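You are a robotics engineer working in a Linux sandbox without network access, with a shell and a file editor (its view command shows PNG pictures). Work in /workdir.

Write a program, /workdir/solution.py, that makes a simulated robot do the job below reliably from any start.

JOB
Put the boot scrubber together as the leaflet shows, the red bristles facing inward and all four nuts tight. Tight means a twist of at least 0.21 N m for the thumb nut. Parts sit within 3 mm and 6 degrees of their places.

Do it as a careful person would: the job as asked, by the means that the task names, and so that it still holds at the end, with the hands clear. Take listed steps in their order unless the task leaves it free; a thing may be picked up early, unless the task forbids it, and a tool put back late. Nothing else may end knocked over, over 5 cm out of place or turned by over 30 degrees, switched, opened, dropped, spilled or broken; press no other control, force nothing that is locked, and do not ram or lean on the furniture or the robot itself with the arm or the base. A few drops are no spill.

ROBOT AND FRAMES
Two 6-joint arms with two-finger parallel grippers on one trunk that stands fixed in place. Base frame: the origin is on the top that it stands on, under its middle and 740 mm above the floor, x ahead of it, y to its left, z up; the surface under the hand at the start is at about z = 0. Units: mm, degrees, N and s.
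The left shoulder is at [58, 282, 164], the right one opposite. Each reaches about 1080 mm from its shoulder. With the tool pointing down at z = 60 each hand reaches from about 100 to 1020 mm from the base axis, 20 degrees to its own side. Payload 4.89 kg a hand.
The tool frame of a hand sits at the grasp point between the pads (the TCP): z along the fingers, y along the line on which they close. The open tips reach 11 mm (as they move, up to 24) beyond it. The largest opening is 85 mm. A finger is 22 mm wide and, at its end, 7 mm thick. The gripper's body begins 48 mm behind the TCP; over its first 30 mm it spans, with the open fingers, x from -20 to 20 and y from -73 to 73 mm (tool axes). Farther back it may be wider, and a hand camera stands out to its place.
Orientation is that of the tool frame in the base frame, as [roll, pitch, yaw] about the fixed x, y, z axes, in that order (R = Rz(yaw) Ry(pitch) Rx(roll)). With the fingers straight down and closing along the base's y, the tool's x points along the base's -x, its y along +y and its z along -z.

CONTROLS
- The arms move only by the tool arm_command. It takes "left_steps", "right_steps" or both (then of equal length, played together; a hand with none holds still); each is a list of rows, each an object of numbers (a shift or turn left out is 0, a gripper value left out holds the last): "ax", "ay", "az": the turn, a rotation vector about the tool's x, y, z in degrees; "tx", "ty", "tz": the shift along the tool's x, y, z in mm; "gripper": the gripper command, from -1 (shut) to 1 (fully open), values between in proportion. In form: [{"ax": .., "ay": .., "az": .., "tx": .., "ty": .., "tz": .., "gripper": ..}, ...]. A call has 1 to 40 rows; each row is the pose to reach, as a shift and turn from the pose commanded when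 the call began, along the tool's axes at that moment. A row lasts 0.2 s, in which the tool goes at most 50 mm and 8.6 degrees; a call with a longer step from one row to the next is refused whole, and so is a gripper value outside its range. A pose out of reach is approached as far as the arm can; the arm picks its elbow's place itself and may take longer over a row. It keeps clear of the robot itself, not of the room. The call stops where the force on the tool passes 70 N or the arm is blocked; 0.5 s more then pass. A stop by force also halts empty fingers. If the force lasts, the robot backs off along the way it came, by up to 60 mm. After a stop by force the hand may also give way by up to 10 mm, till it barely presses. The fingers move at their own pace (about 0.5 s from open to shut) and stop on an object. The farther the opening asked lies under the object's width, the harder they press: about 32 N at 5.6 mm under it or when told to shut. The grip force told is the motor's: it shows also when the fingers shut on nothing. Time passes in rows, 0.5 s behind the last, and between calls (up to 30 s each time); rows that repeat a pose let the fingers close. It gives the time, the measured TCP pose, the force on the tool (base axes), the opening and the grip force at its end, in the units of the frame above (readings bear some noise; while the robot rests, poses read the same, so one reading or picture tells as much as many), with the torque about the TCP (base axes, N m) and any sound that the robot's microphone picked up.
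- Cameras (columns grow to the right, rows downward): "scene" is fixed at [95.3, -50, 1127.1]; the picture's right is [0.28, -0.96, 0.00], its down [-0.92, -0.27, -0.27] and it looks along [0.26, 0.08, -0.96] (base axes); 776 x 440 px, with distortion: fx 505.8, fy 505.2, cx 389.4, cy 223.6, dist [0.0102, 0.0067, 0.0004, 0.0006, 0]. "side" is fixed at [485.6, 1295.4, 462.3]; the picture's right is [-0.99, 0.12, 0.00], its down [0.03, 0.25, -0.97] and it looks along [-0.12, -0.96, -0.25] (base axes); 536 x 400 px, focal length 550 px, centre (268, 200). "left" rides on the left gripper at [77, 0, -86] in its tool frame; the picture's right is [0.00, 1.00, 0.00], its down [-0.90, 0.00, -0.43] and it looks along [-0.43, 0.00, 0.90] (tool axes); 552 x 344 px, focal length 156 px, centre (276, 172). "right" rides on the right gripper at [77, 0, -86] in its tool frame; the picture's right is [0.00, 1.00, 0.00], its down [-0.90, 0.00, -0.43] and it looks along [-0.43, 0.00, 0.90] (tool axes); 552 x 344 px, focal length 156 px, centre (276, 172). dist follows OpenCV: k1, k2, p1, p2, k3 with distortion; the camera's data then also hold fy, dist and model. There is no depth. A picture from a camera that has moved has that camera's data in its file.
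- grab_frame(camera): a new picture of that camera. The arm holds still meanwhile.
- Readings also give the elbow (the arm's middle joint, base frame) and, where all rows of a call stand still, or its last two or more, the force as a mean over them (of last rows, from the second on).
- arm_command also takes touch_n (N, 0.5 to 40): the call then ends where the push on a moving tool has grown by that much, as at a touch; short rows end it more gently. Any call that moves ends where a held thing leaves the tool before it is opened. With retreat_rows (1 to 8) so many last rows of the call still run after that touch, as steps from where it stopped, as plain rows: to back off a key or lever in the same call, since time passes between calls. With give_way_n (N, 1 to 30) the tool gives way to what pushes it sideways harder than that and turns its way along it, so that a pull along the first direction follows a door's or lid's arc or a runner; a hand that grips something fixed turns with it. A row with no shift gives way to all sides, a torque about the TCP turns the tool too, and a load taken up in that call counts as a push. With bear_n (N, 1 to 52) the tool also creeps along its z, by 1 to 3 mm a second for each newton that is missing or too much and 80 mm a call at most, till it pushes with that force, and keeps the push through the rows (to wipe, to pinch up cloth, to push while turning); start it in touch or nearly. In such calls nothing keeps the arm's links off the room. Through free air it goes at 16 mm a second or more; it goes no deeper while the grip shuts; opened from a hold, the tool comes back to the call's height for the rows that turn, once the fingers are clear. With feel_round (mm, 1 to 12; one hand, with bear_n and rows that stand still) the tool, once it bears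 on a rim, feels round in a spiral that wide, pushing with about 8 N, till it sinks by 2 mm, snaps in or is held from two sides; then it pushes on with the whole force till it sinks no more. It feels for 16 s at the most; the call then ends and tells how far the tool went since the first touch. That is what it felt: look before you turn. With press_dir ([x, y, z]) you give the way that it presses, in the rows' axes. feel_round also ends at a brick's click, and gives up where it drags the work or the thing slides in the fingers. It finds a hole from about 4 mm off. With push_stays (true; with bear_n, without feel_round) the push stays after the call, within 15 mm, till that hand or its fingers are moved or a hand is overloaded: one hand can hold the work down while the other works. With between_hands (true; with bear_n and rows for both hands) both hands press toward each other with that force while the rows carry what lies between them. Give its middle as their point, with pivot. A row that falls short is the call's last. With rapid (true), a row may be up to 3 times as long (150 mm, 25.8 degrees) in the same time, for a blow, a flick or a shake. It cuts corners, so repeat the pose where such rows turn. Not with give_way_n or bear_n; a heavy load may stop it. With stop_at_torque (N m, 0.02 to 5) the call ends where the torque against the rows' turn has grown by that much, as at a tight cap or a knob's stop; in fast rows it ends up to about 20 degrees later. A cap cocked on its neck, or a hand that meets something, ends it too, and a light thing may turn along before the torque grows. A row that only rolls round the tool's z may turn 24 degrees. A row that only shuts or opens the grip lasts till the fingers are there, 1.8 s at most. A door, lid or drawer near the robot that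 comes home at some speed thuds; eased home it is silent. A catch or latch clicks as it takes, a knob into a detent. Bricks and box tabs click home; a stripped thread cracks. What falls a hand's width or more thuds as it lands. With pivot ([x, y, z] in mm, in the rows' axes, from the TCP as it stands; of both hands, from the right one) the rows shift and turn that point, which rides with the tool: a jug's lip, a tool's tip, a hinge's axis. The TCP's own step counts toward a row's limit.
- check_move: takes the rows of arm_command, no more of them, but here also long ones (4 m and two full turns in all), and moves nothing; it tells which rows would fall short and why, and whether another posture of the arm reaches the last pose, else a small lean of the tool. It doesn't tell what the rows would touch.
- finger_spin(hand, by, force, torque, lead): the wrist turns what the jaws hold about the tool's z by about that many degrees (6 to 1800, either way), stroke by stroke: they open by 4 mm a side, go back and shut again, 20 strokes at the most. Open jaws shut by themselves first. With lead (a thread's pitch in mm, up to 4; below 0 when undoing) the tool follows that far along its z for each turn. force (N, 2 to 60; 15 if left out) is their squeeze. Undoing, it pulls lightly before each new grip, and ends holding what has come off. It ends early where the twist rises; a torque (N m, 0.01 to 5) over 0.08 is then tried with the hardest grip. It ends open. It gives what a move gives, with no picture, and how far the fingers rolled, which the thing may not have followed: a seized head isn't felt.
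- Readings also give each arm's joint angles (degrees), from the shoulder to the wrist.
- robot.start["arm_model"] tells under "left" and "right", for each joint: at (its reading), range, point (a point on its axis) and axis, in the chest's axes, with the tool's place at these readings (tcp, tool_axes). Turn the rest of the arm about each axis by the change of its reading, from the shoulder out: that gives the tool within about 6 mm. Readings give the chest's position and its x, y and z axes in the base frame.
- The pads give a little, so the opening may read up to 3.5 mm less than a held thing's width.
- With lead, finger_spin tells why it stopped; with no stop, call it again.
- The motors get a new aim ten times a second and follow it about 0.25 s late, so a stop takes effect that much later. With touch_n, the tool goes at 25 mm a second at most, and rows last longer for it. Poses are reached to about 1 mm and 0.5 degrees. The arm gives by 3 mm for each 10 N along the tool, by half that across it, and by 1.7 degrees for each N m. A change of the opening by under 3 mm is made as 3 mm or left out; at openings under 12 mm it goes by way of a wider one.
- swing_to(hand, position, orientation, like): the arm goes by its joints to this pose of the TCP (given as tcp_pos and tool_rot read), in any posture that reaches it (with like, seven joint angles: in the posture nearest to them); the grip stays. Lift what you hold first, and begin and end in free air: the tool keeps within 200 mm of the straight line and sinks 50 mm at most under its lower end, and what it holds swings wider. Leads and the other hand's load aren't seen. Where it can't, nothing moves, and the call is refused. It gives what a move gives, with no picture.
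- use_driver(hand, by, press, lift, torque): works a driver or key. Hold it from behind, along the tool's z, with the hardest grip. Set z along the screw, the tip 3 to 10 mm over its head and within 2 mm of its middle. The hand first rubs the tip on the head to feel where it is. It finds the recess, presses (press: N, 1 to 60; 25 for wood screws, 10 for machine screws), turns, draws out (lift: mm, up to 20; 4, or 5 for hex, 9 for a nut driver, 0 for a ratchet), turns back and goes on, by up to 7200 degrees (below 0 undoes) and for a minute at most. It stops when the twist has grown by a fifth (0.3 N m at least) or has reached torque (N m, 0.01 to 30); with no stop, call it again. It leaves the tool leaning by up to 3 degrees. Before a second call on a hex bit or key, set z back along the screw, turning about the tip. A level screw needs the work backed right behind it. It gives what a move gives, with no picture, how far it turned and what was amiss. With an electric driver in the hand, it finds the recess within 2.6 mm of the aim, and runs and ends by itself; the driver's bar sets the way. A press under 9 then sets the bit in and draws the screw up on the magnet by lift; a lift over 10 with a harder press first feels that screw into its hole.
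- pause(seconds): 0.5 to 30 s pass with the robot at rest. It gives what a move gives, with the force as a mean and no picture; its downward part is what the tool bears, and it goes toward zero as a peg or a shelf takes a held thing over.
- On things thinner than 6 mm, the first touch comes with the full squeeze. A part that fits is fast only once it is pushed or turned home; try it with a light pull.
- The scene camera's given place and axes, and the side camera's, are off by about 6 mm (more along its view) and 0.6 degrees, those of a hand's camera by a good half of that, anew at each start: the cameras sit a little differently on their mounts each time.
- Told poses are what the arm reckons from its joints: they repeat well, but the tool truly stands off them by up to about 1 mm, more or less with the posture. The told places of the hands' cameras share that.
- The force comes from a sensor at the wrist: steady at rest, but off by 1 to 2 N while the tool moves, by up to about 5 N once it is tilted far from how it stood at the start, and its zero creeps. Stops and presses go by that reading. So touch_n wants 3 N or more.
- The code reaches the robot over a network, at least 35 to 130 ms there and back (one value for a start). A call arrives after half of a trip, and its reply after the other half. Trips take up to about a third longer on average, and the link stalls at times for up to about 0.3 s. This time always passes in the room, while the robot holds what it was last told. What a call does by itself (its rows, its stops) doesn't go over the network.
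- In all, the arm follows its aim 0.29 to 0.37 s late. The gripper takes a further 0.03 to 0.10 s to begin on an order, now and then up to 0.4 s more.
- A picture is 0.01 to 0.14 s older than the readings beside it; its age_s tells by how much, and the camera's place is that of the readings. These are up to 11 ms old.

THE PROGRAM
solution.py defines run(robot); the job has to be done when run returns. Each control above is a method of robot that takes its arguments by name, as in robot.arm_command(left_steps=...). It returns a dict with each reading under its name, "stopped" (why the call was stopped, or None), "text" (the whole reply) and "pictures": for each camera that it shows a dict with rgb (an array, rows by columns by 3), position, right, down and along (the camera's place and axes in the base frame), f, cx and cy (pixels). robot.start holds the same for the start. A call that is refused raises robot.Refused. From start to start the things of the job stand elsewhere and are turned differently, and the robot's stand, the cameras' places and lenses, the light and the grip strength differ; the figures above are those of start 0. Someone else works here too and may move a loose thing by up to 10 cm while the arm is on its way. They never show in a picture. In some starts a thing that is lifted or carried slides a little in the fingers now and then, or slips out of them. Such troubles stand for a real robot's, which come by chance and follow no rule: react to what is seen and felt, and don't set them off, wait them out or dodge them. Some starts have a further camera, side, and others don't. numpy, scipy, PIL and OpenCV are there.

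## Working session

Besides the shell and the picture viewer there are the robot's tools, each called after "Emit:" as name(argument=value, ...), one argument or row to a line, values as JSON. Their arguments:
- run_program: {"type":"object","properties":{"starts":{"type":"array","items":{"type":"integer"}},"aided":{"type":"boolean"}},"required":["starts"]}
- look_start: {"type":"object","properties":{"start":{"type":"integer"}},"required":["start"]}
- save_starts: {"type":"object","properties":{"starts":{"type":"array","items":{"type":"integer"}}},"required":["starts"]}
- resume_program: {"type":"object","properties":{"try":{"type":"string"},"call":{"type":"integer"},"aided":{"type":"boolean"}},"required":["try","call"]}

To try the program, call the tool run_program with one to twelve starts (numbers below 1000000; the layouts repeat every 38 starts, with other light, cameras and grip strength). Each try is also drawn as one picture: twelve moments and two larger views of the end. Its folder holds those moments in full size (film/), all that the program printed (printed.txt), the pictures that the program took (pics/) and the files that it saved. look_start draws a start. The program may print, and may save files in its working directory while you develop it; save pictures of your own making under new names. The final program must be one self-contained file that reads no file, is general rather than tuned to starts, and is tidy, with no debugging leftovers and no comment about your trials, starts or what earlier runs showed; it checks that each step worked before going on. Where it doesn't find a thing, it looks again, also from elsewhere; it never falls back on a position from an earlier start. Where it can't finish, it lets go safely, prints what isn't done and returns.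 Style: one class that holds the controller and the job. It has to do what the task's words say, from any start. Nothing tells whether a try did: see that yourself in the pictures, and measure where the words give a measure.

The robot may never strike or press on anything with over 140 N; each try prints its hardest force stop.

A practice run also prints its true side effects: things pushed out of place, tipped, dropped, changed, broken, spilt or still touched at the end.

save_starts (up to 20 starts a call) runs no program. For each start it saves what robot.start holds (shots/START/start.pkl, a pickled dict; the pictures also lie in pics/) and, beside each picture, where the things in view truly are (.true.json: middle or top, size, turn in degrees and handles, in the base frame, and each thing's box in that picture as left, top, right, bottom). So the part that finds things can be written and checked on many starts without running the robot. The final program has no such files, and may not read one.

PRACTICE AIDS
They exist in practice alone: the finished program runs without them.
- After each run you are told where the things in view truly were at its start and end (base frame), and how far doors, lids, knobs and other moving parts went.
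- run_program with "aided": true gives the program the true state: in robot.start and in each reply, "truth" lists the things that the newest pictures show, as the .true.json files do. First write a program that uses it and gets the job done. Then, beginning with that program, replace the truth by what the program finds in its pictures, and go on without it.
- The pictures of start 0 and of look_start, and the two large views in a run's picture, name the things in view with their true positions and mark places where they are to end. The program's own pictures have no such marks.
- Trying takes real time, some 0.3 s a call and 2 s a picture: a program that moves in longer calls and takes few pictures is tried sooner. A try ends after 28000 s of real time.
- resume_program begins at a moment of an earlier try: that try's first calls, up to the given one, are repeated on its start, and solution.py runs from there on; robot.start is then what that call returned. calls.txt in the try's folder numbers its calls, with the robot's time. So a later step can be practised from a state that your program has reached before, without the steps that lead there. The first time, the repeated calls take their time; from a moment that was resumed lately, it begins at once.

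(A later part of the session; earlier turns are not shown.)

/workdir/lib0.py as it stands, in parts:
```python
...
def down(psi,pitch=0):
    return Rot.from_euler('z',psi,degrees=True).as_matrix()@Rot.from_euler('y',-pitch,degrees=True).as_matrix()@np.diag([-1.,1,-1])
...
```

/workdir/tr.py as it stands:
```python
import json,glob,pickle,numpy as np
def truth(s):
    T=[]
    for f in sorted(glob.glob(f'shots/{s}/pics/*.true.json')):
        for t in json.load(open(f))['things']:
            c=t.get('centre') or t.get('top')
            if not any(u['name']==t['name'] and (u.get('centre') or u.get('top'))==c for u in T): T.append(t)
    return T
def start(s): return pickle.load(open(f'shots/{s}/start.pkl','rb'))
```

```bash
cd /workdir; cat > t5.py <<'E'
exec(open('lib0.py').read())
import glob
from scipy.optimize import least_squares
np.set_printoptions(suppress=True,linewidth=200,precision=0)
D=sum([pickle.load(open(f,'rb')) for f in glob.glob('runs/00[67]*/checks.pkl')],[])
import re,collections
print(collections.Counter(re.sub(r';.*','',t) for *_,t in D).most_common(6))
D=[d for d in D if 'every' in d[3] or re.match(r"left hand would fall short: row [34] \(row [34]: the arm would meet the robot's body",d[3])]
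p=np.array([d[0] for d in D]);R=np.array([down(d[1],d[2]) for d in D]);ok=np.array(['every' in d[3] for d in D]);print(len(D),ok.mean())
UP=np.array([0,0,1.]);S=np.array([60,420,164.])
x,y,z=R.transpose(2,0,1); w=p-242*z; d=w-S; hd=np.arctan2(d[:,1],d[:,0])+np.arcsin(134/np.hypot(d[:,0],d[:,1]))
f=np.c_[np.cos(hd),np.sin(hd),0*hd]; l=np.cross(f,UP); a6=np.cross(l,z); a6/=np.linalg.norm(a6,axis=1)[:,None]; w2=w-100*a6
u,v=((w2-S)*f).sum(1),w2[:,2]-164; q4=np.arccos((u*u+v*v-425**2-392**2)/(2*425*392)); q2=np.arctan2(u,v)-np.arctan2(392*np.sin(q4),425+392*np.cos(q4))
ua=np.sin(q2)[:,None]*f+np.cos(q2)[:,None]*UP; el=S+425*ua
print('max ok elbow',np.sort(np.degrees(q4[ok]))[-8:].round(1).tolist())
P=dict(foot_r=65,foot_top=20,sh_r=62,sh_l=165,up_r=55,base_r=75,base_z=10,cl_r=50,cl_z=60,cl_x=0,po_x=-110,po_r=30,po_x2=-110,ar_z=95,ar_x=20,ar_r=25,
 w1_r=45,w1_l=-20,w2_r=45,w3_r=45,w3_z=20,body_r=40,kn_r=22,kn_y=45,kn_z=60,tip_r=12,tip_y=28,tip_z=10,cam_r=20,cam_x=83,cam_z=98,el_r=55,el_l=140,mid_y=40,mid_r=15)
K=list(P); P0=np.array(list(P.values()),float)
def gaps(a):
    g=type('o',(),dict(zip(K,a))); o=0*p
    sp=dict(w1a=(w2-(127-g.w1_l)*l,g.w1_r),w1b=(w2-70*l,g.w1_r),w2a=(w2,g.w2_r),w2b=(w2+50*a6,g.w2_r),w3a=(w-g.w3_z*z,g.w3_r),w3b=(w+30*z,g.w3_r),b0=(p-170*z,g.body_r),b1=(p-130*z,g.body_r),b2=(p-90*z,g.body_r),cam=(p+g.cam_x*x-g.cam_z*z,g.cam_r))
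    for s in(-1,1): sp.update({f'kn{s}':(p+s*g.kn_y*y-g.kn_z*z,g.kn_r),f'mid{s}':(p+s*g.mid_y*y-28*z,g.mid_r),f'tip{s}':(p+s*g.tip_y*y+g.tip_z*z,g.tip_r)})
    cp=dict(foot=(o+S-164*UP,o+S+g.foot_top*UP,g.foot_r),sh=(o+S,S+g.sh_l*l,g.sh_r),up=(S+138*l,el+138*l,g.up_r),base=(o+S-170*UP,o+S+(g.base_z-164)*UP,g.base_r),cl=(o+[g.cl_x,0,-50],o+[g.cl_x,0,g.cl_z],g.cl_r),ar=(o+[g.ar_x,0,g.ar_z],o+[-110,0,g.ar_z],g.ar_r),po=(o+[g.po_x,0,100],o+[g.po_x2,0,700],g.po_r))
    def ds(s,c):
        d=c[1]-c[0]; t=np.clip(((s[0]-c[0])*d).sum(1)/(d*d).sum(1),0,1); return np.linalg.norm(s[0]-c[0]-t[:,None]*d,axis=1)-s[1]-c[2]
    G={(a,b):ds(sp[a],cp[b]) for a in sp for b in cp}
    G['el','po']=ds((el+g.el_l*l,g.el_r),cp['po'])
    for t in(.5,.75):G['u%s'%t,'po']=ds((S+138*l+425*t*ua,g.up_r),cp['po'])
    return G
def res(a,sc):
    A=np.array(list(gaps(a).values())); m=-np.log(np.exp(-np.clip(A,-50,200)/1.).sum(0))*1.-15
    return np.r_[np.sqrt(2*np.logaddexp(0,-np.where(ok,1,-1)*m/sc)),(a-P0)/8]
a=P0
for sc in(6,3,2): a=least_squares(res,a,args=(sc,),max_nfev=25).x
print({k:round(v) for k,v in zip(K,a)})
G=gaps(a);A=np.array(list(G.values()));m=A.min(0)-15;ks=list(G)
print('false ok',[(round(m[i]),ks[A[:,i].argmin()],round(np.degrees(q4[i]))) for i in np.argsort(-m) if not ok[i] and m[i]>3])
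print('false bad',[(round(m[i]),ks[A[:,i].argmin()]) for i in np.argsort(m) if ok[i] and m[i]<-5])
print(collections.Counter(ks[j] for j in A.argmin(0)[m<0]))
E
time python3 t5.py
```

```text
[('every row is in reach', 2327), ("left hand would fall short: row 4 (row 4: the arm would meet the robot's body", 812), ('left hand would fall short: row 2, 3, 4 (row 2: joint 6 at its end (1 is at the shoulder)', 237), ("left hand would fall short: row 3 (row 3: the arm would meet the robot's body", 155), ('left hand would fall short: row 4 (row 4: the arm would meet the other arm', 81), ('left hand would fall short: row 1, 2, 3 (row 1: joint 6 at its end (1 is at the shoulder)', 29)]
3294 0.7064359441408622
max ok elbow [159.4, 159.4, 159.5, 159.5, 159.6, 159.7, 159.8, 159.9]
{'foot_r': 65, 'foot_top': 24, 'sh_r': 61, 'sh_l': 166, 'up_r': 73, 'base_r': 84, 'base_z': 34, 'cl_r': 36, 'cl_z': 53, 'cl_x': -4, 'po_x': -23, 'po_r': 18, 'po_x2': -152, 'ar_z': 107, 'ar_x': -7, 'ar_r': 17, 'w1_r': 54, 'w1_l': -18, 'w2_r': 47, 'w3_r': 32, 'w3_z': 17, 'body_r': 44, 'kn_r': 17, 'kn_y': 48, 'kn_z': 67, 'tip_r': 17, 'tip_y': 24, 'tip_z': 2, 'cam_r': 9, 'cam_x': 86, 'cam_z': 100, 'el_r': 52, 'el_l': 136, 'mid_y': 36, 'mid_r': 17}
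false ok [(55, ('kn1', 'foot'), 148), (39, ('w2a', 'up'), 154), (26, ('w2a', 'up'), 156), (16, ('cam', 'ar'), 144), (12, ('w2a', 'up'), 158), (11, ('w3a', 'po'), 131), (11, ('w2a', 'po'), 110), (10, ('mid-1', 'sh'), 144), (10, ('w2a', 'up'), 158), (8, ('kn-1', 'po'), 117), (8, ('b2', 'po'), 133), (7, ('tip1', 'base'), 147), (6, ('tip-1', 'ar'), 139), (5, ('mid-1', 'po'), 118), (5, ('tip-1', 'cl'), 135), (4, ('cam', 'po'), 132), (4, ('tip1', 'base'), 155), (4, ('kn-1', 'up'), 155), (3, ('w2a', 'po'), 113), (3, ('tip-1', 'base'), 144), (3, ('tip-1', 'cl'), 140)]
false bad [(-16, ('tip-1', 'sh')), (-11, ('tip1', 'base')), (-10, ('tip1', 'base')), (-9, ('w2a', 'po')), (-7, ('b2', 'ar')), (-6, ('cam', 'po')), (-6, ('w2a', 'po')), (-5, ('tip1', 'base')), (-5, ('w2a', 'po'))]
Counter({('w1a', 'foot'): 403, ('w2a', 'po'): 52, ('w2a', 'up'): 47, ('cam', 'po'): 44, ('tip-1', 'up'): 37, ('cam', 'up'): 28, ('tip1', 'up'): 28, ('tip1', 'base'): 25, ('tip1', 'cl'): 24, ('kn-1', 'po'): 22, ('tip-1', 'cl'): 20, ('kn-1', 'up'): 18, ('mid-1', 'cl'): 18, ('tip-1', 'base'): 18, ('kn1', 'up'): 14, ('b0', 'po'): 14, ('b2', 'up'): 13, ('w2b', 'po'): 13, ('mid1', 'cl'): 13, ('b2', 'ar'): 11, ('w3a', 'po'): 9, ('mid1', 'up'): 9, ('mid-1', 'ar'): 8, ('b2', 'po'): 7, ('kn1', 'po'): 7, ('mid-1', 'up'): 6, ('mid1', 'ar'): 6, ('mid1', 'po'): 4, ('mid-1', 'po'): 4, ('kn-1', 'cl'): 4, ('cam', 'ar'): 4, ('tip1', 'foot'): 3, ('cam', 'sh'): 3, ('el', 'po'): 3, ('mid-1', 'foot'): 3, ('kn1', 'foot'): 3, ('mid-1', 'sh'): 3, ('tip-1', 'sh'): 3, ('kn1', 'sh'): 2, ('tip-1', 'po'): 2, ('kn1', 'ar'): 2, ('mid1', 'sh'): 1, ('mid1', 'foot'): 1, ('kn-1', 'ar'): 1, ('tip1', 'sh'): 1, ('w1a', 'base'): 1, ('tip-1', 'ar'): 1, ('tip-1', 'foot'): 1, ('b1', 'po'): 1, ('kn-1', 'foot'): 1})
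real	1m55.971s
user	1m46.088s
sys	0m14.282s
```

```bash
cd /workdir; mkdir -p src; cat > src/a_head.py <<'E'
"""Assembles the boot scrubber: sole brushes, mud plate, sleeves, side brushes, thumb nuts.

A tool "state" is [x, y, z, heading, lean, roll]; with the three angles at 0 the fingers point
down and the hand camera is on the robot's side. A "frame" is a 4 x 4 pose. A part's frame has
its origin in the middle of its underside, x along its length and z up. Units: mm, degrees, N.
"""
import itertools
from types import SimpleNamespace as Record

import cv2
import numpy as np
from scipy import ndimage
from scipy.optimize import least_squares
from scipy.spatial.transform import Rotation

# The robot. The right arm is the mirror image of the left one.
SIDE = {"left": 1, "right": -1}
SHOULDER = np.array([60.0, 420.0, 164.0])
UPPER_ARM, FOREARM, WRIST_OFFSET, WRIST_LINK, HAND_LENGTH = 425.0, 392.0, 134.0, 100.0, 242.0
CAMERA = np.array([77.0, 0.0, -86.0])
PARK = np.array([330.0, 620.0, 300.0, -60.0, 0.0, 0.0])
WIDE_OPEN = 85.0
UP = np.array([0.0, 0.0, 1.0])

# The kit. size: the part's box; grip: the TCP's height over its underside; hand: whose side it
# usually lies on; seats: x, y, z and turn in the frame of the base, whose origin is under the middle
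# pocket; entry: the height of its underside where it first meets the base.
BASE_TOP, STUD_TOP = 16.0, 114.0
STUDS = [(100, -58), (100, 58), (-100, 58), (-100, -58)]
KIT = {
    "sole brush": Record(size=(130, 36, 45), grip=34.0, round=False, entry=25.0, hand="left",
                         seats=[(0, y, BASE_TOP, 0) for y in (58, -58, 0)]),
    "mud plate": Record(size=(140, 5, 52), grip=48.0, round=False, entry=36.0, hand="left",
                        seats=[(0, -106, BASE_TOP, 0)]),
    "spacer sleeve": Record(size=(22, 22, 46), grip=48.0, round=True, entry=STUD_TOP, hand="left",
                            seats=[(x, y, BASE_TOP, 0) for x, y in STUDS]),
    "side brush": Record(size=(160, 54, 36), grip=30.0, round=False, entry=STUD_TOP, hand="right",
                         seats=[(87, 0, 62, 90), (-87, 0, 62, -90)]),
    "thumb nut": Record(size=(33, 33, 19), grip=27.0, round=True, entry=STUD_TOP, hand="right",
                        seats=[(x, y, 98, 0) for x, y in STUDS]),
}
HOLDER_FLOOR = 6.0
NUT_PITCH, NUT_RUN, NUT_TORQUE = 1.25, 7.5, 0.36
LEAFLET_SIZE, LEAFLET_LEAN = (420.0, 297.0), 27.0


def frame(x=0.0, y=0.0, z=0.0, yaw=0.0, pitch=0.0, roll=0.0):
    result = np.eye(4)
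    result[:3, :3] = Rotation.from_euler("ZYX", [yaw, pitch, roll], degrees=True).as_matrix()
    result[:3, 3] = x, y, z
    return result


def apply(pose, points):
    return np.asarray(points, float) @ pose[:3, :3].T + pose[:3, 3]


def yaw_of(pose):
    return np.degrees(np.arctan2(pose[1, 0], pose[0, 0]))


def wrap(angle, period=360.0):
    return (angle + period / 2) % period - period / 2


def norm(vectors):
    return np.linalg.norm(vectors, axis=-1)


def unit(vectors):
    return vectors / np.maximum(norm(vectors), 1e-9)[..., None]


def tool_axes(states):
    angles = np.asarray(states)[..., 3:] * [1, -1, 1]
    return Rotation.from_euler("ZYX", angles, degrees=True).as_matrix() * [-1, 1, -1]


def tool_frame(state):
    result = np.eye(4)
    result[:3, :3], result[:3, 3] = tool_axes(state), state[:3]
    return result


def mirrored(states, hand):
    side = SIDE[hand]
    return np.asarray(states, float) * [1, side, 1, side, 1, side]


def raised(state, by):
    return state + np.array([0, 0, by, 0, 0, 0])


def backed(states, by):
    """The states drawn back along the fingers."""
    result = np.array(states, float)
    result[..., :3] -= by * tool_axes(result)[..., 2]
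    return result


def tip_reach(opening):
    """How far the fingertips stand out beyond the TCP."""
    return np.sqrt(57.5 ** 2 - (opening / 2 - 5.5) ** 2) - 33.0


def hand_balls(opening):
    """Balls (x, y, z, radius) in the tool frame that cover the fingers, gripper, camera and wrist."""
    half, tip = opening / 2, tip_reach(opening)
    finger = [(half + 3.7, tip - 4, 4), (half + 3.7, tip - 13, 4), (half + 5, tip - 23, 5.5),
              (half + 9, tip - 34, 8), (half + 18, tip - 46, 10), (half + 22, tip - 58, 11), (half / 2 + 38, -70, 14)]
    balls = [(x, side * y, z, r) for y, z, r in finger for x in (-8, 0, 8) for side in (-1, 1)]
    balls += [(0, 0, z, 42) for z in (-100, -140, -190, -245)]
    balls += [(55, 0, -105, 14), (84, -8, -100, 20), (84, 8, -100, 20)]
    return np.array(balls, float)


def segment_distance(points, start, end):
    along = end - start
    share = np.clip(((points - start) * along).sum(-1) / (along * along).sum(-1), 0, 1)
    return norm(points - start - share[..., None] * along)


def sampled(waypoints, step, turn):
    """States along the waypoints, without the first, at most step mm and turn degrees apart."""
    states = []
    for a, b in zip(waypoints[:-1], waypoints[1:]):
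        count = int(np.ceil(max(norm((b - a)[:3]) / step, np.abs(b - a)[3:].sum() / turn) - 1e-6))
        states += [a + (b - a) * (i + 1) / count for i in range(count)]
    return np.array(states or [waypoints[-1]])

E
cat > src/c_class.py <<'E'

class BootScrubberJob:
    def __init__(self, robot):
        self.robot = robot
        self.reading = dict(robot.start)
        self.state = {hand: self.measured_state(hand) for hand in SIDE}
        self.opening = {hand: WIDE_OPEN for hand in SIDE}
        self.load = {hand: None for hand in SIDE}
        self.mount = {hand: np.zeros(6) for hand in SIDE}
        self.base = self.leaflet = self.holder = None
        self.loose = []
        self.fitted = []

    # ---------------------------------------------------------------- driving the arms

    def call(self, control, **arguments):
        reply = getattr(self.robot, control)(**arguments)
        self.reading.update(reply)
        return reply

    def measured_state(self, hand):
        axes = Rotation.from_euler("xyz", self.reading[hand + "_tool_rot"], degrees=True).as_matrix()
        angles = Rotation.from_matrix(axes * [-1, 1, -1]).as_euler("ZYX", degrees=True) * [1, -1, 1]
        joints = self.reading[hand + "_joint angles"]
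        unwound = SIDE[hand] * (joints[6] - joints[0])
        angles[0] = unwound + wrap(angles[0] - unwound)
        return np.r_[self.reading[hand + "_tcp_pos"], angles]

    def width(self, hand):
        return self.reading[hand + "_gripper_width"]

    def rows(self, hand, states):
        start, axes = self.state[hand], tool_axes(self.state[hand])
        shifts = (states[:, :3] - start[:3]) @ axes
        turns = Rotation.from_matrix(axes.T @ tool_axes(states)).as_rotvec(degrees=True)
        return [dict(zip(("tx", "ty", "tz", "ax", "ay", "az"), row)) for row in np.c_[shifts, turns].tolist()]

    def move(self, hand, *waypoints, step=45.0, opening=None, **options):
        """Goes straight from waypoint to waypoint; tells whether the last one was reached."""
        states = sampled([self.state[hand], *waypoints], step, 8.0)
        while len(states):
            turned = np.abs(states[:40, 3:] - self.state[hand][3:]).sum(1) > 170
            count = turned.argmax() if turned.any() else len(turned)
            batch, states = states[:count], states[count:]
            rows = self.rows(hand, batch)
            if opening is not None:
                rows[0]["gripper"] = 2 * opening / WIDE_OPEN - 1
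                self.opening[hand] = opening
            reply = self.call("arm_command", **{hand + "_steps": rows}, **options)
            reached = self.measured_state(hand)
            if reply["stopped"] or np.abs(reached - batch[-1]).max() > 3.5:
                line = sampled([self.state[hand], *batch], 0.1, 0.1)
                nearest = line[norm(line - reached).argmin()]
                self.state[hand] = nearest if "row's line" in str(reply["stopped"]) else reached
                return False
            self.state[hand] = batch[-1]
        return True

    def grip(self, hand, opening):
        self.opening[hand] = opening
        self.call("arm_command", **{hand + "_steps": [{"gripper": 2 * opening / WIDE_OPEN - 1}]})

    # ---------------------------------------------------------------- planning

    def links(self, hand, states):
        """The arm's posture for each state, mirrored onto the left arm."""
        states = mirrored(states, hand)
        axes = tool_axes(states)
        wrist = states[:, :3] - HAND_LENGTH * axes[..., 2]
        out = wrist - SHOULDER
        radius = np.maximum(norm(out[:, :2]), WRIST_OFFSET)
        pan = np.arctan2(out[:, 1], out[:, 0]) + np.arcsin(WRIST_OFFSET / radius)
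        ahead = np.c_[np.cos(pan), np.sin(pan), 0 * pan]
        inward = np.cross(ahead, UP)
        link = unit(np.cross(inward, axes[..., 2]))
        knee = wrist - WRIST_LINK * link
        far, high = ((knee - SHOULDER) * ahead).sum(1), knee[:, 2] - SHOULDER[2]
        bend = np.arccos(np.clip((far ** 2 + high ** 2 - UPPER_ARM ** 2 - FOREARM ** 2)
                                 / (2 * UPPER_ARM * FOREARM), -1, 1))
        lift = np.arctan2(far, high) - np.arctan2(FOREARM * np.sin(bend), UPPER_ARM + FOREARM * np.cos(bend))
        elbow = SHOULDER + UPPER_ARM * (np.sin(lift)[:, None] * ahead + np.cos(lift)[:, None] * UP)
        twist = np.degrees(np.arctan2(-(link * axes[..., 1]).sum(1), -(link * axes[..., 0]).sum(1)))
        unwound = states[:, 3] - np.degrees(pan)
        twist = unwound + wrap(twist - unwound)
        fixed = np.zeros_like(wrist)
        foot = fixed + SHOULDER * [1, 1, 0]
        trunk = [(foot, foot + 188 * UP, 65), (foot, foot + 34 * UP, 84),
                 (fixed + SHOULDER, SHOULDER + 166 * inward, 61), (SHOULDER + 138 * inward, elbow + 138 * inward, 73),
                 (fixed, fixed + 55 * UP, 38), (fixed + [-5, 0, 107], fixed + [-110, 0, 107], 20),
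                 (fixed + [-23, 0, 100], fixed + [-152, 0, 700], 22)]
        slack = np.min([170 - np.abs(twist), 3 * (159 - np.degrees(bend)), np.degrees(bend) - 12], axis=0)
        return Record(tcp=states[:, :3], axes=axes, knee=knee, inward=inward, trunk=trunk, slack=slack, twist=twist)

    def arm_room(self, hand, states, opening):
        """By how much each state keeps clear of the joints' ends and of the robot itself."""
        arm = self.links(hand, states)
        half = opening / 2
        balls = [(0, 0, z, 44) for z in (-90, -130, -170)] + [(0, 0, -255, 34), (86, 0, -100, 11)]
        balls += [(0, side * y, z, 17) for side in (-1, 1) for y, z in ((half - 1, 2), (half + 11, -28), (half / 2 + 36, -67))]
        balls = np.array(balls, float)
        points = list(arm.tcp + np.einsum("nij,kj->kni", arm.axes, balls[:, :3]))
        points += [arm.knee, arm.knee - 145 * arm.inward]
        radii = np.r_[balls[:, 3], 47, 54][:, None]
        gaps = [(segment_distance(np.array(points), a, b) - radii).min(0) - r for a, b, r in arm.trunk]
        return np.minimum(np.min(gaps, axis=0) - 15, 2 * arm.slack)

    def obstacles(self, skip=None):
        """Boxes (frame of the underside, size, round or not) around everything on the bench."""
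        boxes = [(part.pose, KIT[part.kind].size, KIT[part.kind].round) for part in self.loose if part is not skip]
        if self.base is not None:
            boxes += [(self.base @ frame(*seat), KIT[kind].size, KIT[kind].round) for kind, seat in self.fitted]
            boxes += [(self.base @ frame(x, y), (9, 9, STUD_TOP), True) for x, y in STUDS]
            boxes += [(self.base @ frame(y=-20.5), (250, 225, BASE_TOP), False),
                      (self.base @ frame(y=-106), (152, 17, 36), False)]
        if self.holder is not None:
            boxes += [(self.holder, (160, 40, HOLDER_FLOOR), False), (self.holder, (152, 16, 24), False)]
        if self.leaflet is not None:
            boxes += [(self.leaflet @ frame(pitch=LEAFLET_LEAN), (12, LEAFLET_SIZE[0] + 10, LEAFLET_SIZE[1]), False),
                      (self.leaflet @ frame(x=135), (110, LEAFLET_SIZE[0], 150), False),
                      (frame(x=self.leaflet[0, 3] + 395), (400, 4000, 1500), False)]
        return boxes

    def hand_room(self, states, opening, load=None, skip=None):
        """By how much the hand and its load keep clear of the things, and their lowest point."""
        balls = hand_balls(opening)
        if load is not None:
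            length, width, _ = KIT[load.kind].size
            underside = [(x, y, 5) for x in np.linspace(5 - length / 2, length / 2 - 5, length // 10)
                         for y in np.linspace(-width / 2, width / 2, width // 12 + 2)]
            balls = np.r_[balls, np.c_[apply(load.held, underside), np.full(len(underside), 5)]]
        points = states[:, :3] + np.einsum("nij,kj->kni", tool_axes(states), balls[:, :3])
        room = np.full(len(states), 100.0)
        for pose, size, is_round in self.obstacles(skip):
            half = np.array(size) / 2
            local = (points - pose[:3, 3]) @ pose[:3, :3] - half * UP
            beyond = np.abs(local) - half
            if is_round:
                beyond = np.stack([norm(local[..., :2]) - half[0], beyond[..., 2]], -1)
            gaps = norm(np.maximum(beyond, 0)) + np.minimum(beyond.max(-1), 0)
            room = np.minimum(room, (gaps - balls[:, 3:]).min(0))
        return room, (points[..., 2] - balls[:, 3:]).min(0)

    def route(self, hand, goal, opening):
        """The shortest of some simple ways to the goal that passes over the things, or None."""
        start = self.state[hand]
        hubs = [None] + [mirrored([x, y, 0, 0, 0, 0], hand) for x, y in ((330, 200), (380, 420), (230, 130), (300, 650))]
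        ways = [[start, goal]]
        for height, hub, rise, sink in itertools.product((0, 150, 205, 260, 330), hubs, (1, 0), (1, 0)):
            height = height or max(start[2], goal[2])
            way = [start] + [raised(start, max(height - start[2], 0))] * rise
            if hub is not None:
                way.append(np.r_[hub[:2], height, (start[3] + goal[3]) / 2, 0, 0])
            ways.append(way + [raised(goal, max(height - goal[2], 0))] * sink + [goal])
        ways.sort(key=lambda way: sum(max(norm(d[:3]), 5.6 * np.abs(d[3:]).sum()) + 0.2 * norm(d[:3])
                                      for d in np.diff(way, axis=0)))
        for way in ways:
            states = np.r_[[start], sampled(way, 12.0, 6.0)]
            room = self.arm_room(hand, states, opening)
            if room.min() < min(8, room[0] - 1, room[-1] - 1):
                continue
            room, lowest = self.hand_room(states, opening, self.load[hand])
            room = np.minimum(room, lowest - 52)
            if room.min() >= min(14, room[0] - 1, room[-1] - 1):
                return way[1:]
        return None

    def travel(self, hand, goal, opening=None):
        """Takes the hand to the goal with the other one out of the way; tells whether it got there."""
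        other = "left" if hand == "right" else "right"
        if self.state[other][1] * SIDE[other] < PARK[1] - 30 and goal[1] * SIDE[hand] < PARK[1]:
            self.travel(other, mirrored(PARK, other))
        way = self.route(hand, goal, max(self.width(hand), opening or 0))
        return way is not None and self.move(hand, *way, opening=opening)

    def grasp_states(self, pose, kind, leans, slides=(0,)):
        """Tool states that hold a part standing at the pose, with the pads at the same place on it."""
        spec = KIT[kind]
        pad = tip_reach(spec.size[1]) - 10
        headings = wrap(yaw_of(pose)) + np.arange(-540, 541, 15 if spec.round else 180)
        states = np.array([np.r_[apply(pose, [slide, 0, spec.grip - pad + 7 * np.sin(np.radians(abs(lean)))]), heading, lean, 0]
                           for heading in headings[np.abs(headings) < 290] for lean in leans for slide in slides])
        return backed(states, pad)

    def rate_grasps(self, hand, part, states):
        """A merit for each way to take the part (below 0: not possible) and the opening to come with."""
        width = KIT[part.kind].size[1]
        merit, openings = np.full(len(states), -1.0), np.zeros(len(states))
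        for spare in (18, 12, 8):
            opening = width + spare
            approach = [backed(states, by) for by in (0, 20, 45, 75)]
            arm = np.min([self.arm_room(hand, s, opening) for s in approach], axis=0)
            keep = np.flatnonzero(arm > 0)
            if not len(keep):
                continue
            room = np.min([self.hand_room(s[keep], opening, skip=part)[0] for s in approach], axis=0)
            lowest = self.hand_room(states[keep], opening, skip=part)[1]
            value = 50 + 3 * np.minimum(room, 7) + 0.3 * np.minimum(room, 25) + np.minimum(arm[keep], 15) + 0.7 * spare
            value[(room < 1) | (lowest < 1)] = -1
            better = value > merit[keep]
            merit[keep[better]], openings[keep[better]] = value[better], opening
        return merit, openings

E
cat > tplan.py <<'E'
exec(open('src/a_head.py').read()+open('src/c_class.py').read())
from tr import *
import time
def true_pose(t):
    k=t['name']; c=t['centre']
    if 'base' in k: return frame(c[0],c[1],0,t['yaw'])@frame(y=20.5)
    if k=='leaflet': return frame(c[0],c[1],0,t['yaw']+90)@frame(x=-96)
    return frame(c[0],c[1],t['foot_top_z'][0],t['yaw']-90*(k=='side brush'))
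def setup(s):
    j=BootScrubberJob(Record(start=start(s)))
    for t in truth(s):
        k=t['name']
        if k in KIT: j.loose.append(Record(kind=k,pose=true_pose(t)))
        if 'base' in k: j.base=true_pose(t)
        if k=='leaflet': j.leaflet=true_pose(t)
        if k=='mud plate': j.holder=true_pose(t)@frame(z=-6)
    return j
if __name__=='__main__':
  for s in range(38):
    j=setup(s); o=[]; t0=time.time()
    for kind,spec in KIT.items():
        while any(p.kind==kind for p in j.loose):
            best=[]
            for p in j.loose:
                if p.kind!=kind: continue
                for L in(0,10,20,30,40,50,60):
                    S=j.grasp_states(p.pose,kind,{L,-L},(0,) if spec.round or L==0 else (0,-20,20,-40,40)); m,op=j.rate_grasps(spec.hand,p,S)
                    if m.max()>0:break
                i=m.argmax(); best.append((L+100*(m[i]<0),-m[i],len(best),p,S[i],op[i]))
            L,m,_,p,S,op=min(best); 
            ar=j.arm_room(spec.hand,S[None],op)[0]; hr=j.hand_room(S[None],op,skip=p)[0][0]
            if L or hr<5 or ar<5: o.append(f'{kind[:4]} L{L} off{norm(S[:2]-p.pose[:2,3]):.0f} a{ar:.0f} h{hr:.0f}')
            j.loose=[q for q in j.loose if q is not p]
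    print(s,'%.1f'%(time.time()-t0),' | '.join(o))
E
python3 tplan.py
```

```text
0 1.6 thum L10 off2 a22 h100
1 1.5 sole L10 off42 a10 h85 | thum L20 off5 a24 h100
2 1.8 sole L10 off42 a4 h25 | sole L50 off50 a22 h65 | spac L20 off5 a1 h74
3 1.6 sole L10 off42 a29 h29 | thum L10 off2 a17 h100 | thum L30 off7 a24 h100
4 1.9 sole L30 off47 a26 h77 | thum L10 off2 a24 h100 | thum L30 off7 a23 h21 | thum L30 off7 a27 h56
5 1.7 spac L20 off5 a20 h97
6 1.8 sole L10 off22 a20 h32 | spac L20 off5 a22 h100 | thum L20 off5 a0 h100
7 1.7 sole L10 off42 a6 h32 | spac L10 off2 a22 h100 | thum L0 off0 a1 h90 | thum L10 off2 a1 h100
8 2.0 sole L10 off2 a27 h78 | side L0 off0 a3 h67 | side L40 off47 a11 h87 | thum L0 off0 a1 h77 | thum L30 off7 a31 h100
9 1.9 sole L0 off0 a1 h55 | spac L10 off2 a18 h53 | spac L10 off2 a19 h54 | spac L30 off7 a9 h100 | thum L10 off2 a17 h23 | thum L10 off2 a23 h40 | thum L20 off5 a19 h100
10 1.7 sole L10 off42 a4 h19 | sole L10 off42 a2 h100
11 1.8 sole L0 off0 a61 h2 | sole L20 off44 a3 h75 | thum L0 off0 a5 h38 | thum L10 off2 a9 h86 | thum L20 off5 a31 h90 | thum L20 off5 a22 h100
12 1.5 sole L10 off22 a15 h96 | spac L10 off2 a6 h100 | thum L20 off5 a10 h77
13 1.6 sole L10 off22 a27 h70 | spac L10 off2 a17 h52 | spac L20 off5 a9 h100
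14 1.5 sole L10 off42 a12 h62 | thum L20 off5 a23 h100
15 2.2 sole L10 off42 a7 h47 | spac L10 off2 a195 h20 | thum L20 off5 a3 h71 | thum L30 off7 a21 h100
16 1.7 sole L10 off2 a16 h75 | side L10 off42 a193 h4 | thum L10 off2 a35 h29 | thum L20 off5 a30 h100
17 2.0 sole L40 off48 a18 h61 | spac L10 off2 a14 h100 | thum L10 off2 a22 h100 | thum L30 off7 a9 h100
18 1.7 sole L40 off48 a15 h23 | spac L10 off2 a17 h77 | spac L10 off2 a11 h100 | side L10 off42 a16 h64 | thum L10 off2 a3 h100
19 1.4 sole L30 off47 a19 h100 | spac L20 off5 a18 h100 | thum L10 off2 a11 h100
20 1.1 spac L20 off5 a18 h100 | side L0 off0 a1 h82
21 1.9 sole L10 off2 a20 h76 | spac L20 off5 a16 h100 | side L20 off44 a8 h58 | thum L10 off2 a26 h100
22 1.5 spac L10 off2 a16 h100 | thum L20 off5 a30 h100
23 1.5 sole L10 off42 a11 h86 | sole L20 off44 a12 h47 | thum L10 off2 a2 h100
24 1.7 sole L10 off42 a12 h36 | spac L20 off5 a16 h100 | thum L20 off5 a26 h100 | thum L20 off5 a4 h100
25 1.5 sole L30 off47 a7 h100 | thum L10 off2 a18 h79 | thum L10 off2 a19 h100
26 1.9 side L0 off0 a5 h20 | thum L10 off2 a25 h34 | thum L10 off2 a29 h88 | thum L10 off2 a27 h73 | thum L30 off7 a29 h100
27 1.5 sole L10 off18 a15 h23 | sole L10 off42 a4 h39 | spac L20 off5 a15 h100 | side L10 off2 a27 h100 | thum L0 off0 a3 h100
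28 1.0 sole L40 off48 a23 h100 | spac L10 off2 a20 h100 | thum L10 off2 a21 h100
29 1.7 side L10 off22 a24 h75 | thum L10 off2 a19 h32 | thum L20 off5 a16 h100
30 1.6 sole L40 off48 a2 h39 | side L10 off2 a18 h100 | thum L10 off2 a22 h100
31 1.0 sole L20 off44 a24 h100 | spac L0 off0 a3 h100 | thum L20 off5 a21 h95
32 1.8 spac L10 off2 a15 h35 | spac L10 off2 a20 h74 | spac L10 off2 a15 h100 | thum L10 off2 a25 h29 | thum L10 off2 a14 h100
33 1.9 spac L10 off2 a28 h25 | spac L10 off2 a16 h100 | thum L10 off2 a17 h66 | thum L10 off2 a14 h100 | thum L30 off7 a13 h49
34 1.7 sole L0 off0 a1 h86 | spac L0 off0 a4 h53 | spac L20 off5 a20 h47 | spac L20 off5 a10 h100
35 1.9 sole L10 off42 a23 h21 | sole L30 off47 a11 h29 | thum L10 off2 a30 h65 | thum L20 off5 a25 h100
36 1.8 sole L10 off22 a25 h46 | sole L20 off44 a17 h52 | thum L10 off2 a34 h43 | thum L20 off5 a29 h100
37 1.8 sole L20 off44 a13 h100 | side L10 off2 a29 h100 | thum L10 off2 a18 h39 | thum L10 off2 a8 h47 | thum L30 off7 a10 h100
```

```bash
cd /workdir; cat > src/d_plan.py <<'E'
    def seat_states(self, hand, kind, seat, held):
        """The upright tool states that put a part, held like this, into the seat; the best come first."""
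        spec = KIT[kind]
        target = self.base @ frame(*seat)
        facing = yaw_of(tool_frame(np.zeros(6)) @ held)
        period = 15 if spec.round else 360 if kind == "side brush" else 180
        headings = wrap(yaw_of(target) - facing) + np.arange(-360, 361, period)
        states = np.zeros((len(headings), 6))
        states[:, 3] = headings
        states[:, :3] = target[:3, 3] - tool_axes(states) @ held[:3, 3]
        opening = spec.size[1] + 7
        above = raised(states, spec.entry + 15 - seat[2])
        arm = np.minimum(self.arm_room(hand, states, opening), self.arm_room(hand, above, opening))
        room = np.minimum(self.hand_room(states, opening)[0], self.hand_room(above, opening)[0])
        merit = 3 * np.minimum(room, 10) + np.minimum(arm, 25) - np.abs(headings - self.state[hand][3]) / 30
        return [states[i] for i in np.argsort(-merit) if arm[i] > 0 and room[i] > -3]

    def in_reach(self, hand, state, opening):
        """Asks the controller whether it would follow the way to this grasp."""
        way = self.route(hand, backed(state, 75), opening)
        if way is None:
            return False
        rows = self.rows(hand, sampled([self.state[hand], *way, state], 150.0, 45.0))
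        return "would fall short" not in self.robot.check_move(**{hand + "_steps": rows})["text"]

    def plan_grasp(self, hand, part, seat, confirm=True):
        """A grasp that serves to fit the part; failing that, a leaning one that serves to set it aside."""
        spec = KIT[part.kind]
        states = self.grasp_states(part.pose, part.kind, [0])
        merit, openings = self.rate_grasps(hand, part, states)
        direct = np.array([value > 0 and (spec.round or bool(
            self.seat_states(hand, part.kind, seat, np.linalg.inv(tool_frame(state)) @ part.pose)))
            for state, value in zip(states, merit)])
        merit[direct] += 100
        if confirm or not direct.any():
            leans = range(-50, 51, 10)
            more = self.grasp_states(part.pose, part.kind, leans, (0,) if spec.round else (0, -20, 20, -40, 40))
            more_merit, more_openings = self.rate_grasps(hand, part, more)
            more_merit -= 0.5 * np.abs(more[:, 4]) + 0.1 * norm(more[:, :2] - part.pose[:2, 3])
            states, merit, openings = np.r_[states, more], np.r_[merit, more_merit], np.r_[openings, more_openings]
            direct = np.r_[direct, np.zeros(len(more), bool)]
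        order = np.argsort(np.abs(states[:, 3] - self.state[hand][3]) / 30 - merit)
        refused = []
        for i in order[merit[order] > 0]:
            if len(refused) > 12 or any(norm(states[i] - state) < 9 for state in refused):
                continue
            if not confirm or self.in_reach(hand, states[i], openings[i]):
                return Record(state=states[i], opening=openings[i], direct=direct[i], merit=merit[i])
            refused.append(states[i])
        return None

    def viewpoints(self, hand, point, heights, offsets, heading, headings=None):
        """Upright states from which the camera has the point in clear view; the best come first.

        The camera is one of the heights above the point, which lies one of the offsets toward the fingers.
        """
        headings = heading + np.arange(-360, 361, 15) if headings is None else headings
        options = np.array(list(itertools.product(range(len(heights)), range(len(offsets)), headings)))
        states = np.zeros((len(options), 6))
        states[:, 3] = options[:, 2]
        axes = tool_axes(states)
        height, offset = (np.take(values, options[:, i].astype(int)) for i, values in enumerate((heights, offsets)))
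        eye = point + height[:, None] * UP + offset[:, None] * axes[..., 0]
        states[:, :3] = eye - axes @ CAMERA
        room, lowest = self.hand_room(states, WIDE_OPEN)
        good = (self.arm_room(hand, states, WIDE_OPEN) > 10) & (room > 15) & (lowest > 66)
        sight = np.linspace(point, eye, 8) * [1, SIDE[hand], 1]
        for a, b, radius in self.links(hand, states).trunk:
            good &= segment_distance(sight[1:], a, b).min(0) > radius + 12
        cost = 60 * options[:, 0] + 45 * options[:, 1] + np.abs(options[:, 2] - heading)
        return [states[i] for i in np.argsort(cost) if good[i]]

    def look_from(self, hand, states):
        """A picture from the first of the states that the hand gets to, or None."""
        for state in states[:6]:
            if self.travel(hand, state, WIDE_OPEN):
                return self.look(hand)
        return None

E
cat > src/e_job0.py <<'E'
    def look(self, hand, tag=''):
        r=self.call('grab_frame',camera=hand)
        LOG.append(dict(tag=self.tag,hand=hand,pic=r['pictures'][hand],truth=r.get('truth'),state=self.measured_state(hand),width=self.width(hand),load=self.load[hand] and dict(vars(self.load[hand])),fitted=list(self.fitted)))
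        return r
    def notice(self,r):
        for t in r['truth']:
            k=t['name']
            if 'base' in k: self.base=true_pose(t)
            if k=='leaflet': self.leaflet=true_pose(t)
            if k=='slotted holder': self.holder=true_pose(t)
            if k=='mud plate' and self.holder is None: self.holder=true_pose(t)@frame(z=-6)
            if k in KIT and t['foot_top_z'][0]<8:
                p=true_pose(t); self.loose=[q for q in self.loose if norm(q.pose[:2,3]-p[:2,3])>15]+[Record(kind=k,pose=p,tilt=t['tilt'],seen=len(LOG))]
    def inhand(self,hand,tag):
        self.tag=tag; r=self.look(hand); T=tool_frame(self.measured_state(hand)); L=self.load[hand]
        c=[t for t in r['truth'] if t['name']==L.kind]; e=apply(T@L.held,[0,0,KIT[L.kind].size[2]/2])
        if not c: log('LOST',tag,L.kind); return None
        t=min(c,key=lambda t:norm(t['centre']-e)); d=(t['centre']-e)
        log('SLID' if norm(d)>1.8 or t['tilt']>1 else 'held',tag,L.kind,(d@T[:3,:3]).round(1),'tilt',t['tilt'],t['foot_top_z'],'w',self.width(hand),self.reading[hand+'_grip_force'])
        return d if norm(d)<20 else None
    def aside(self,hand):
        L=self.load[hand]; s=self.state[hand]; best=[]
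        for x in range(200,520,30):
            for y in range(150,700,30):
                g=mirrored([x,y,0,0,0,0],hand); st=np.array([[*g[:2]+70*np.array(d),20,0,0,0] for d in ((0,0),(1,0),(-1,0),(0,1),(0,-1))])
                if norm(g[:2]-SHOULDER[:2]*[1,SIDE[hand]])>300: best.append((-min(self.hand_room(st,60)[0].min(),15)*20+norm(g[:2]-s[:2]),tuple(g)))
        g=np.array(min(best)[1]); g[2]=L.z; g[3:]=s[3:]
        while self.arm_room(hand,g[None],40)[0]<5: g[3]*=.9
        self.travel(hand,raised(g,62))
        if self.inhand(hand,'aside') is None: return
        self.move(hand,raised(g,12)); self.move(hand,raised(g,-4),step=4,touch_n=5); self.grip(hand,KIT[L.kind].size[1]+16); self.load[hand]=None; self.move(hand,backed(self.state[hand],75))
    def fit(self,kind,seat):
        spec=KIT[kind]; hand=spec.hand
        for attempt in range(4):
            self.load[hand]=None
            c=[(self.plan_grasp(hand,p,seat,False),p) for p in self.loose if p.kind==kind and p.tilt<3]; c=[x for x in c if x[0]]
            if not c: log('NONE',kind); return
            g,part=max(c,key=lambda x:x[0].merit)
            self.tag='inspect '+kind
            top=apply(part.pose,[0,0,spec.size[2]])
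            r=self.look_from(hand,self.viewpoints(hand,top,(130,170,220),(40,0,77,120) if spec.round else (77,40,0,120),g.state[3]))
            if r is None: log('NOVIEW',kind,top); r=self.look(hand)
            self.notice(r)
            old=part; c=[p for p in self.loose if p.kind==kind and p.seen==len(LOG)]
            self.loose=[p for p in self.loose if p is not old]
            if not c: log('GONE',kind); continue
            part=min(c,key=lambda p:norm(p.pose[:2,3]-top[:2]))
            if norm(part.pose[:2,3]-top[:2])>3: log('MOVED',kind,top,part.pose[:3,3])
            g=self.plan_grasp(hand,part,seat)
            if g is None: log('NOGRASP',kind); continue
            log('grasp',kind,g.state.round(),g.opening,g.direct,self.reading['time'])
            if not(self.travel(hand,backed(g.state,75),g.opening) and self.move(hand,backed(g.state,40)) and self.move(hand,g.state,step=5,touch_n=8)):
                log('APPROACH FAILED'); self.move(hand,backed(g.state,75)); continue
            self.grip(hand,0); self.load[hand]=L=Record(kind=kind,held=np.linalg.inv(tool_frame(g.state))@part.pose,z=g.state[2]-part.pose[2,3])
            d=self.inhand(hand,'shut')
            if d is None: self.grip(hand,g.opening)
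            self.move(hand,backed(raised(g.state,10),60))
            if self.inhand(hand,'lifted') is None: self.notice(self.reading); continue
            self.loose=[p for p in self.loose if p is not part]
            if not g.direct: self.aside(hand); self.tag='after'; self.notice(self.look(hand)); continue
            S=self.seat_states(hand,kind,seat,L.held)[0]; over=raised(S,spec.entry+15-seat[2])
            if not self.travel(hand,over): log('TRAVEL FAILED',kind)
            d=self.inhand(hand,'over')
            if d is None: self.tag='lost';self.notice(self.look_from(hand,[np.r_[(self.state[hand][:2]+g.state[:2])/2,300,self.state[hand][3:]],raised(self.state[hand],80)]) or self.reading); continue
            if norm(d)>1.8: S[:3]-=d; self.move(hand,raised(S,spec.entry+10-seat[2]))
            self.move(hand,raised(S,-4),step=4,touch_n=6)
            e=self.measured_state(hand)[2]-S[2]-NUT_RUN*(kind=='thumb nut'); log('seat' if abs(e)<2 else 'HIGH',kind,round(e,1),self.reading[hand+'_force'])
            if e>2:
                r=self.call('arm_command',**{hand+'_steps':[{}]*3},bear_n=10,feel_round=4); log(r['text'].split('chest axes')[-1]); self.state[hand]=self.measured_state(hand)
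                self.move(hand,np.r_[self.state[hand][:2],S[2]-4,S[3:]],step=4,touch_n=6); log('after feel',(self.measured_state(hand)-S).round(1))
            self.inhand(hand,'down')
            self.grip(hand,spec.size[1]+7); self.load[hand]=None; self.fitted.append((kind,seat))
            self.move(hand,raised(self.state[hand],45 if kind!='spacer sleeve' else 90)); self.tag='done '+kind; self.look(hand)
            return
    def run(self):
        self.notice(self.reading)
        self.tag='survey'
        for hand in SIDE: self.move(hand,np.r_[mirrored(PARK,hand)[:2],max(300,self.state[hand][2]),mirrored(PARK,hand)[3:]])
        self.notice(self.call('grab_frame',camera='scene'))
        if self.leaflet is None: self.leaflet=frame(apply(self.base,[[x,y,0] for x in(-125,125) for y in(-133,92)])[:,0].max()+15,self.base[1,3]-70); log('guess leaflet')
        for hand in ('right','left'):
            self.tag='survey'
            for p in ([350,620,260,-90,0,0],[380,370,260,-90,0,0],[330,100,260,-90,0,0]):
                r=self.look_from(hand,[mirrored(p,hand),mirrored(raised(p,60),hand)])
                if r: self.notice(r)
                else: log('NO SURVEY',p)
            self.tag='stud'
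            for (x,y),psi in zip(STUDS,(-170,-90,-10,70)):
                if not self.look_from(hand,self.viewpoints(hand,apply(self.base,[x,y,STUD_TOP]),(120,150),(0,),psi*SIDE[hand])): log('NO STUD VIEW')
        for kind,spec in KIT.items():
            for seat in spec.seats: self.fit(kind,seat)
E
cat > src/z_dev0.py <<'E'
import pickle,traceback
LOG=[];ERR=[]
np.set_printoptions(suppress=True,linewidth=200,precision=1)
def log(*a):
    with open('dev.txt','a') as f: print(len(LOG),*a,file=f)
def true_pose(t):
    k=t['name']; c=t['centre']
    if 'base' in k: return frame(c[0],c[1],0,t['yaw'])@frame(y=20.5)
    if k=='leaflet': return frame(c[0],c[1],0,t['yaw']+90)@frame(x=-96)
    return frame(c[0],c[1],t['foot_top_z'][0],t['yaw']-90*(k=='side brush'))
class Dev(BootScrubberJob):
    def move(self,hand,*w,**k):
        ok=super().move(hand,*w,**k); e=self.measured_state(hand)-self.state[hand]
        ERR.append((hand,ok,e))
        if not ok and 'touch_n' not in k: log('SHORT',self.reading['stopped'],(self.measured_state(hand)-w[-1]).round(1),w[-1])
        x=[l for l in self.reading['text'].split('\n') if not l.startswith(('left','right','chest','time','stopped in'))]
        if x: log('TEXT',x)
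        return ok
def run(robot):
    try: Dev(robot).run()
    except Exception: traceback.print_exc()
    pickle.dump(LOG,open('log.pkl','wb')); pickle.dump(ERR,open('err.pkl','wb'))
E
cat src/a_head.py src/c_class.py src/d_plan.py src/e_job0.py src/z_dev0.py > solution.py
cat > mock.py <<'E'
# kinematic stand-in for the robot, to catch plain errors before a real try
import sys,os,time
src=open('solution.py').read(); from tr import *
s=int(sys.argv[1]); T=truth(s); st=start(s); st['truth']=T
os.chdir('/tmp'); open('dev.txt','w'); exec(src)
class M:
    Refused=KeyError
    def __init__(m): m.start=st; m.r=dict(st); m.held=None
    def arm_command(m,left_steps=None,right_steps=None,**k):
        h='left' if left_steps else 'right'; rows=left_steps or right_steps; r=rows[-1]; assert len(rows)<=40
        R=Rotation.from_euler('xyz',m.r[h+'_tool_rot'],degrees=True); d=R.apply([r.get(a,0) for a in('tx','ty','tz')])
        if k.get('touch_n',9)<7: d[2]+=4
        m.r[h+'_tcp_pos']=m.r[h+'_tcp_pos']+d; prev=R; j=list(m.r[h+'_joint angles'])
        for q in rows:
            R2=R*Rotation.from_rotvec([q.get(a,0) for a in('ax','ay','az')],degrees=True); j[6]+=SIDE[h]*wrap(R2.as_euler('xyz',degrees=True)[2]-prev.as_euler('xyz',degrees=True)[2]); assert (R2*prev.inv()).magnitude()<.15; prev=R2
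        m.r[h+'_joint angles']=j; m.r[h+'_tool_rot']=R2.as_euler('xyz',degrees=True); m.r['time']+=.6+.2*len(rows)
        if m.held: m.held['centre']=m.held['centre']+d; m.held['foot_top_z']=m.held['foot_top_z']+d[2]
        if 'gripper' in rows[0]:
            m.r[h+'_gripper_width']=(rows[0]['gripper']+1)*42.5; m.held=min([t for t in T if t['name'] in KIT],key=lambda t:norm(t['centre']-m.r[h+'_tcp_pos'])) if rows[0]['gripper']==-1 else None
            if m.held: m.r[h+'_gripper_width']=KIT[m.held['name']].size[1]
        return dict(m.r)
    def grab_frame(m,camera): return dict(pictures=st['pictures'],truth=T)
    def check_move(m,**k): assert len(list(k.values())[0])<=40; return dict(text='')
t0=time.time();m=M();run(m);print(s,'cpu',time.time()-t0,'sim',m.r['time'],len(LOG),[l for l in open('dev.txt') if 'NO' in l or 'FAIL' in l or 'SHORT' in l])
E
for s in 0 4 8 9 18; do python3 mock.py $s; done
```

```text
0 cpu 15.586982488632202 sim 287.80000000000024 103 []
4 cpu 18.86338210105896 sim 341.8000000000001 118 []
8 cpu 15.4623122215271 sim 295.40000000000015 107 ['78 NONE side brush\n']
9 cpu 23.169986963272095 sim 350.40000000000026 128 []
18 cpu 18.741618871688843 sim 342.4000000000002 123 []
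```

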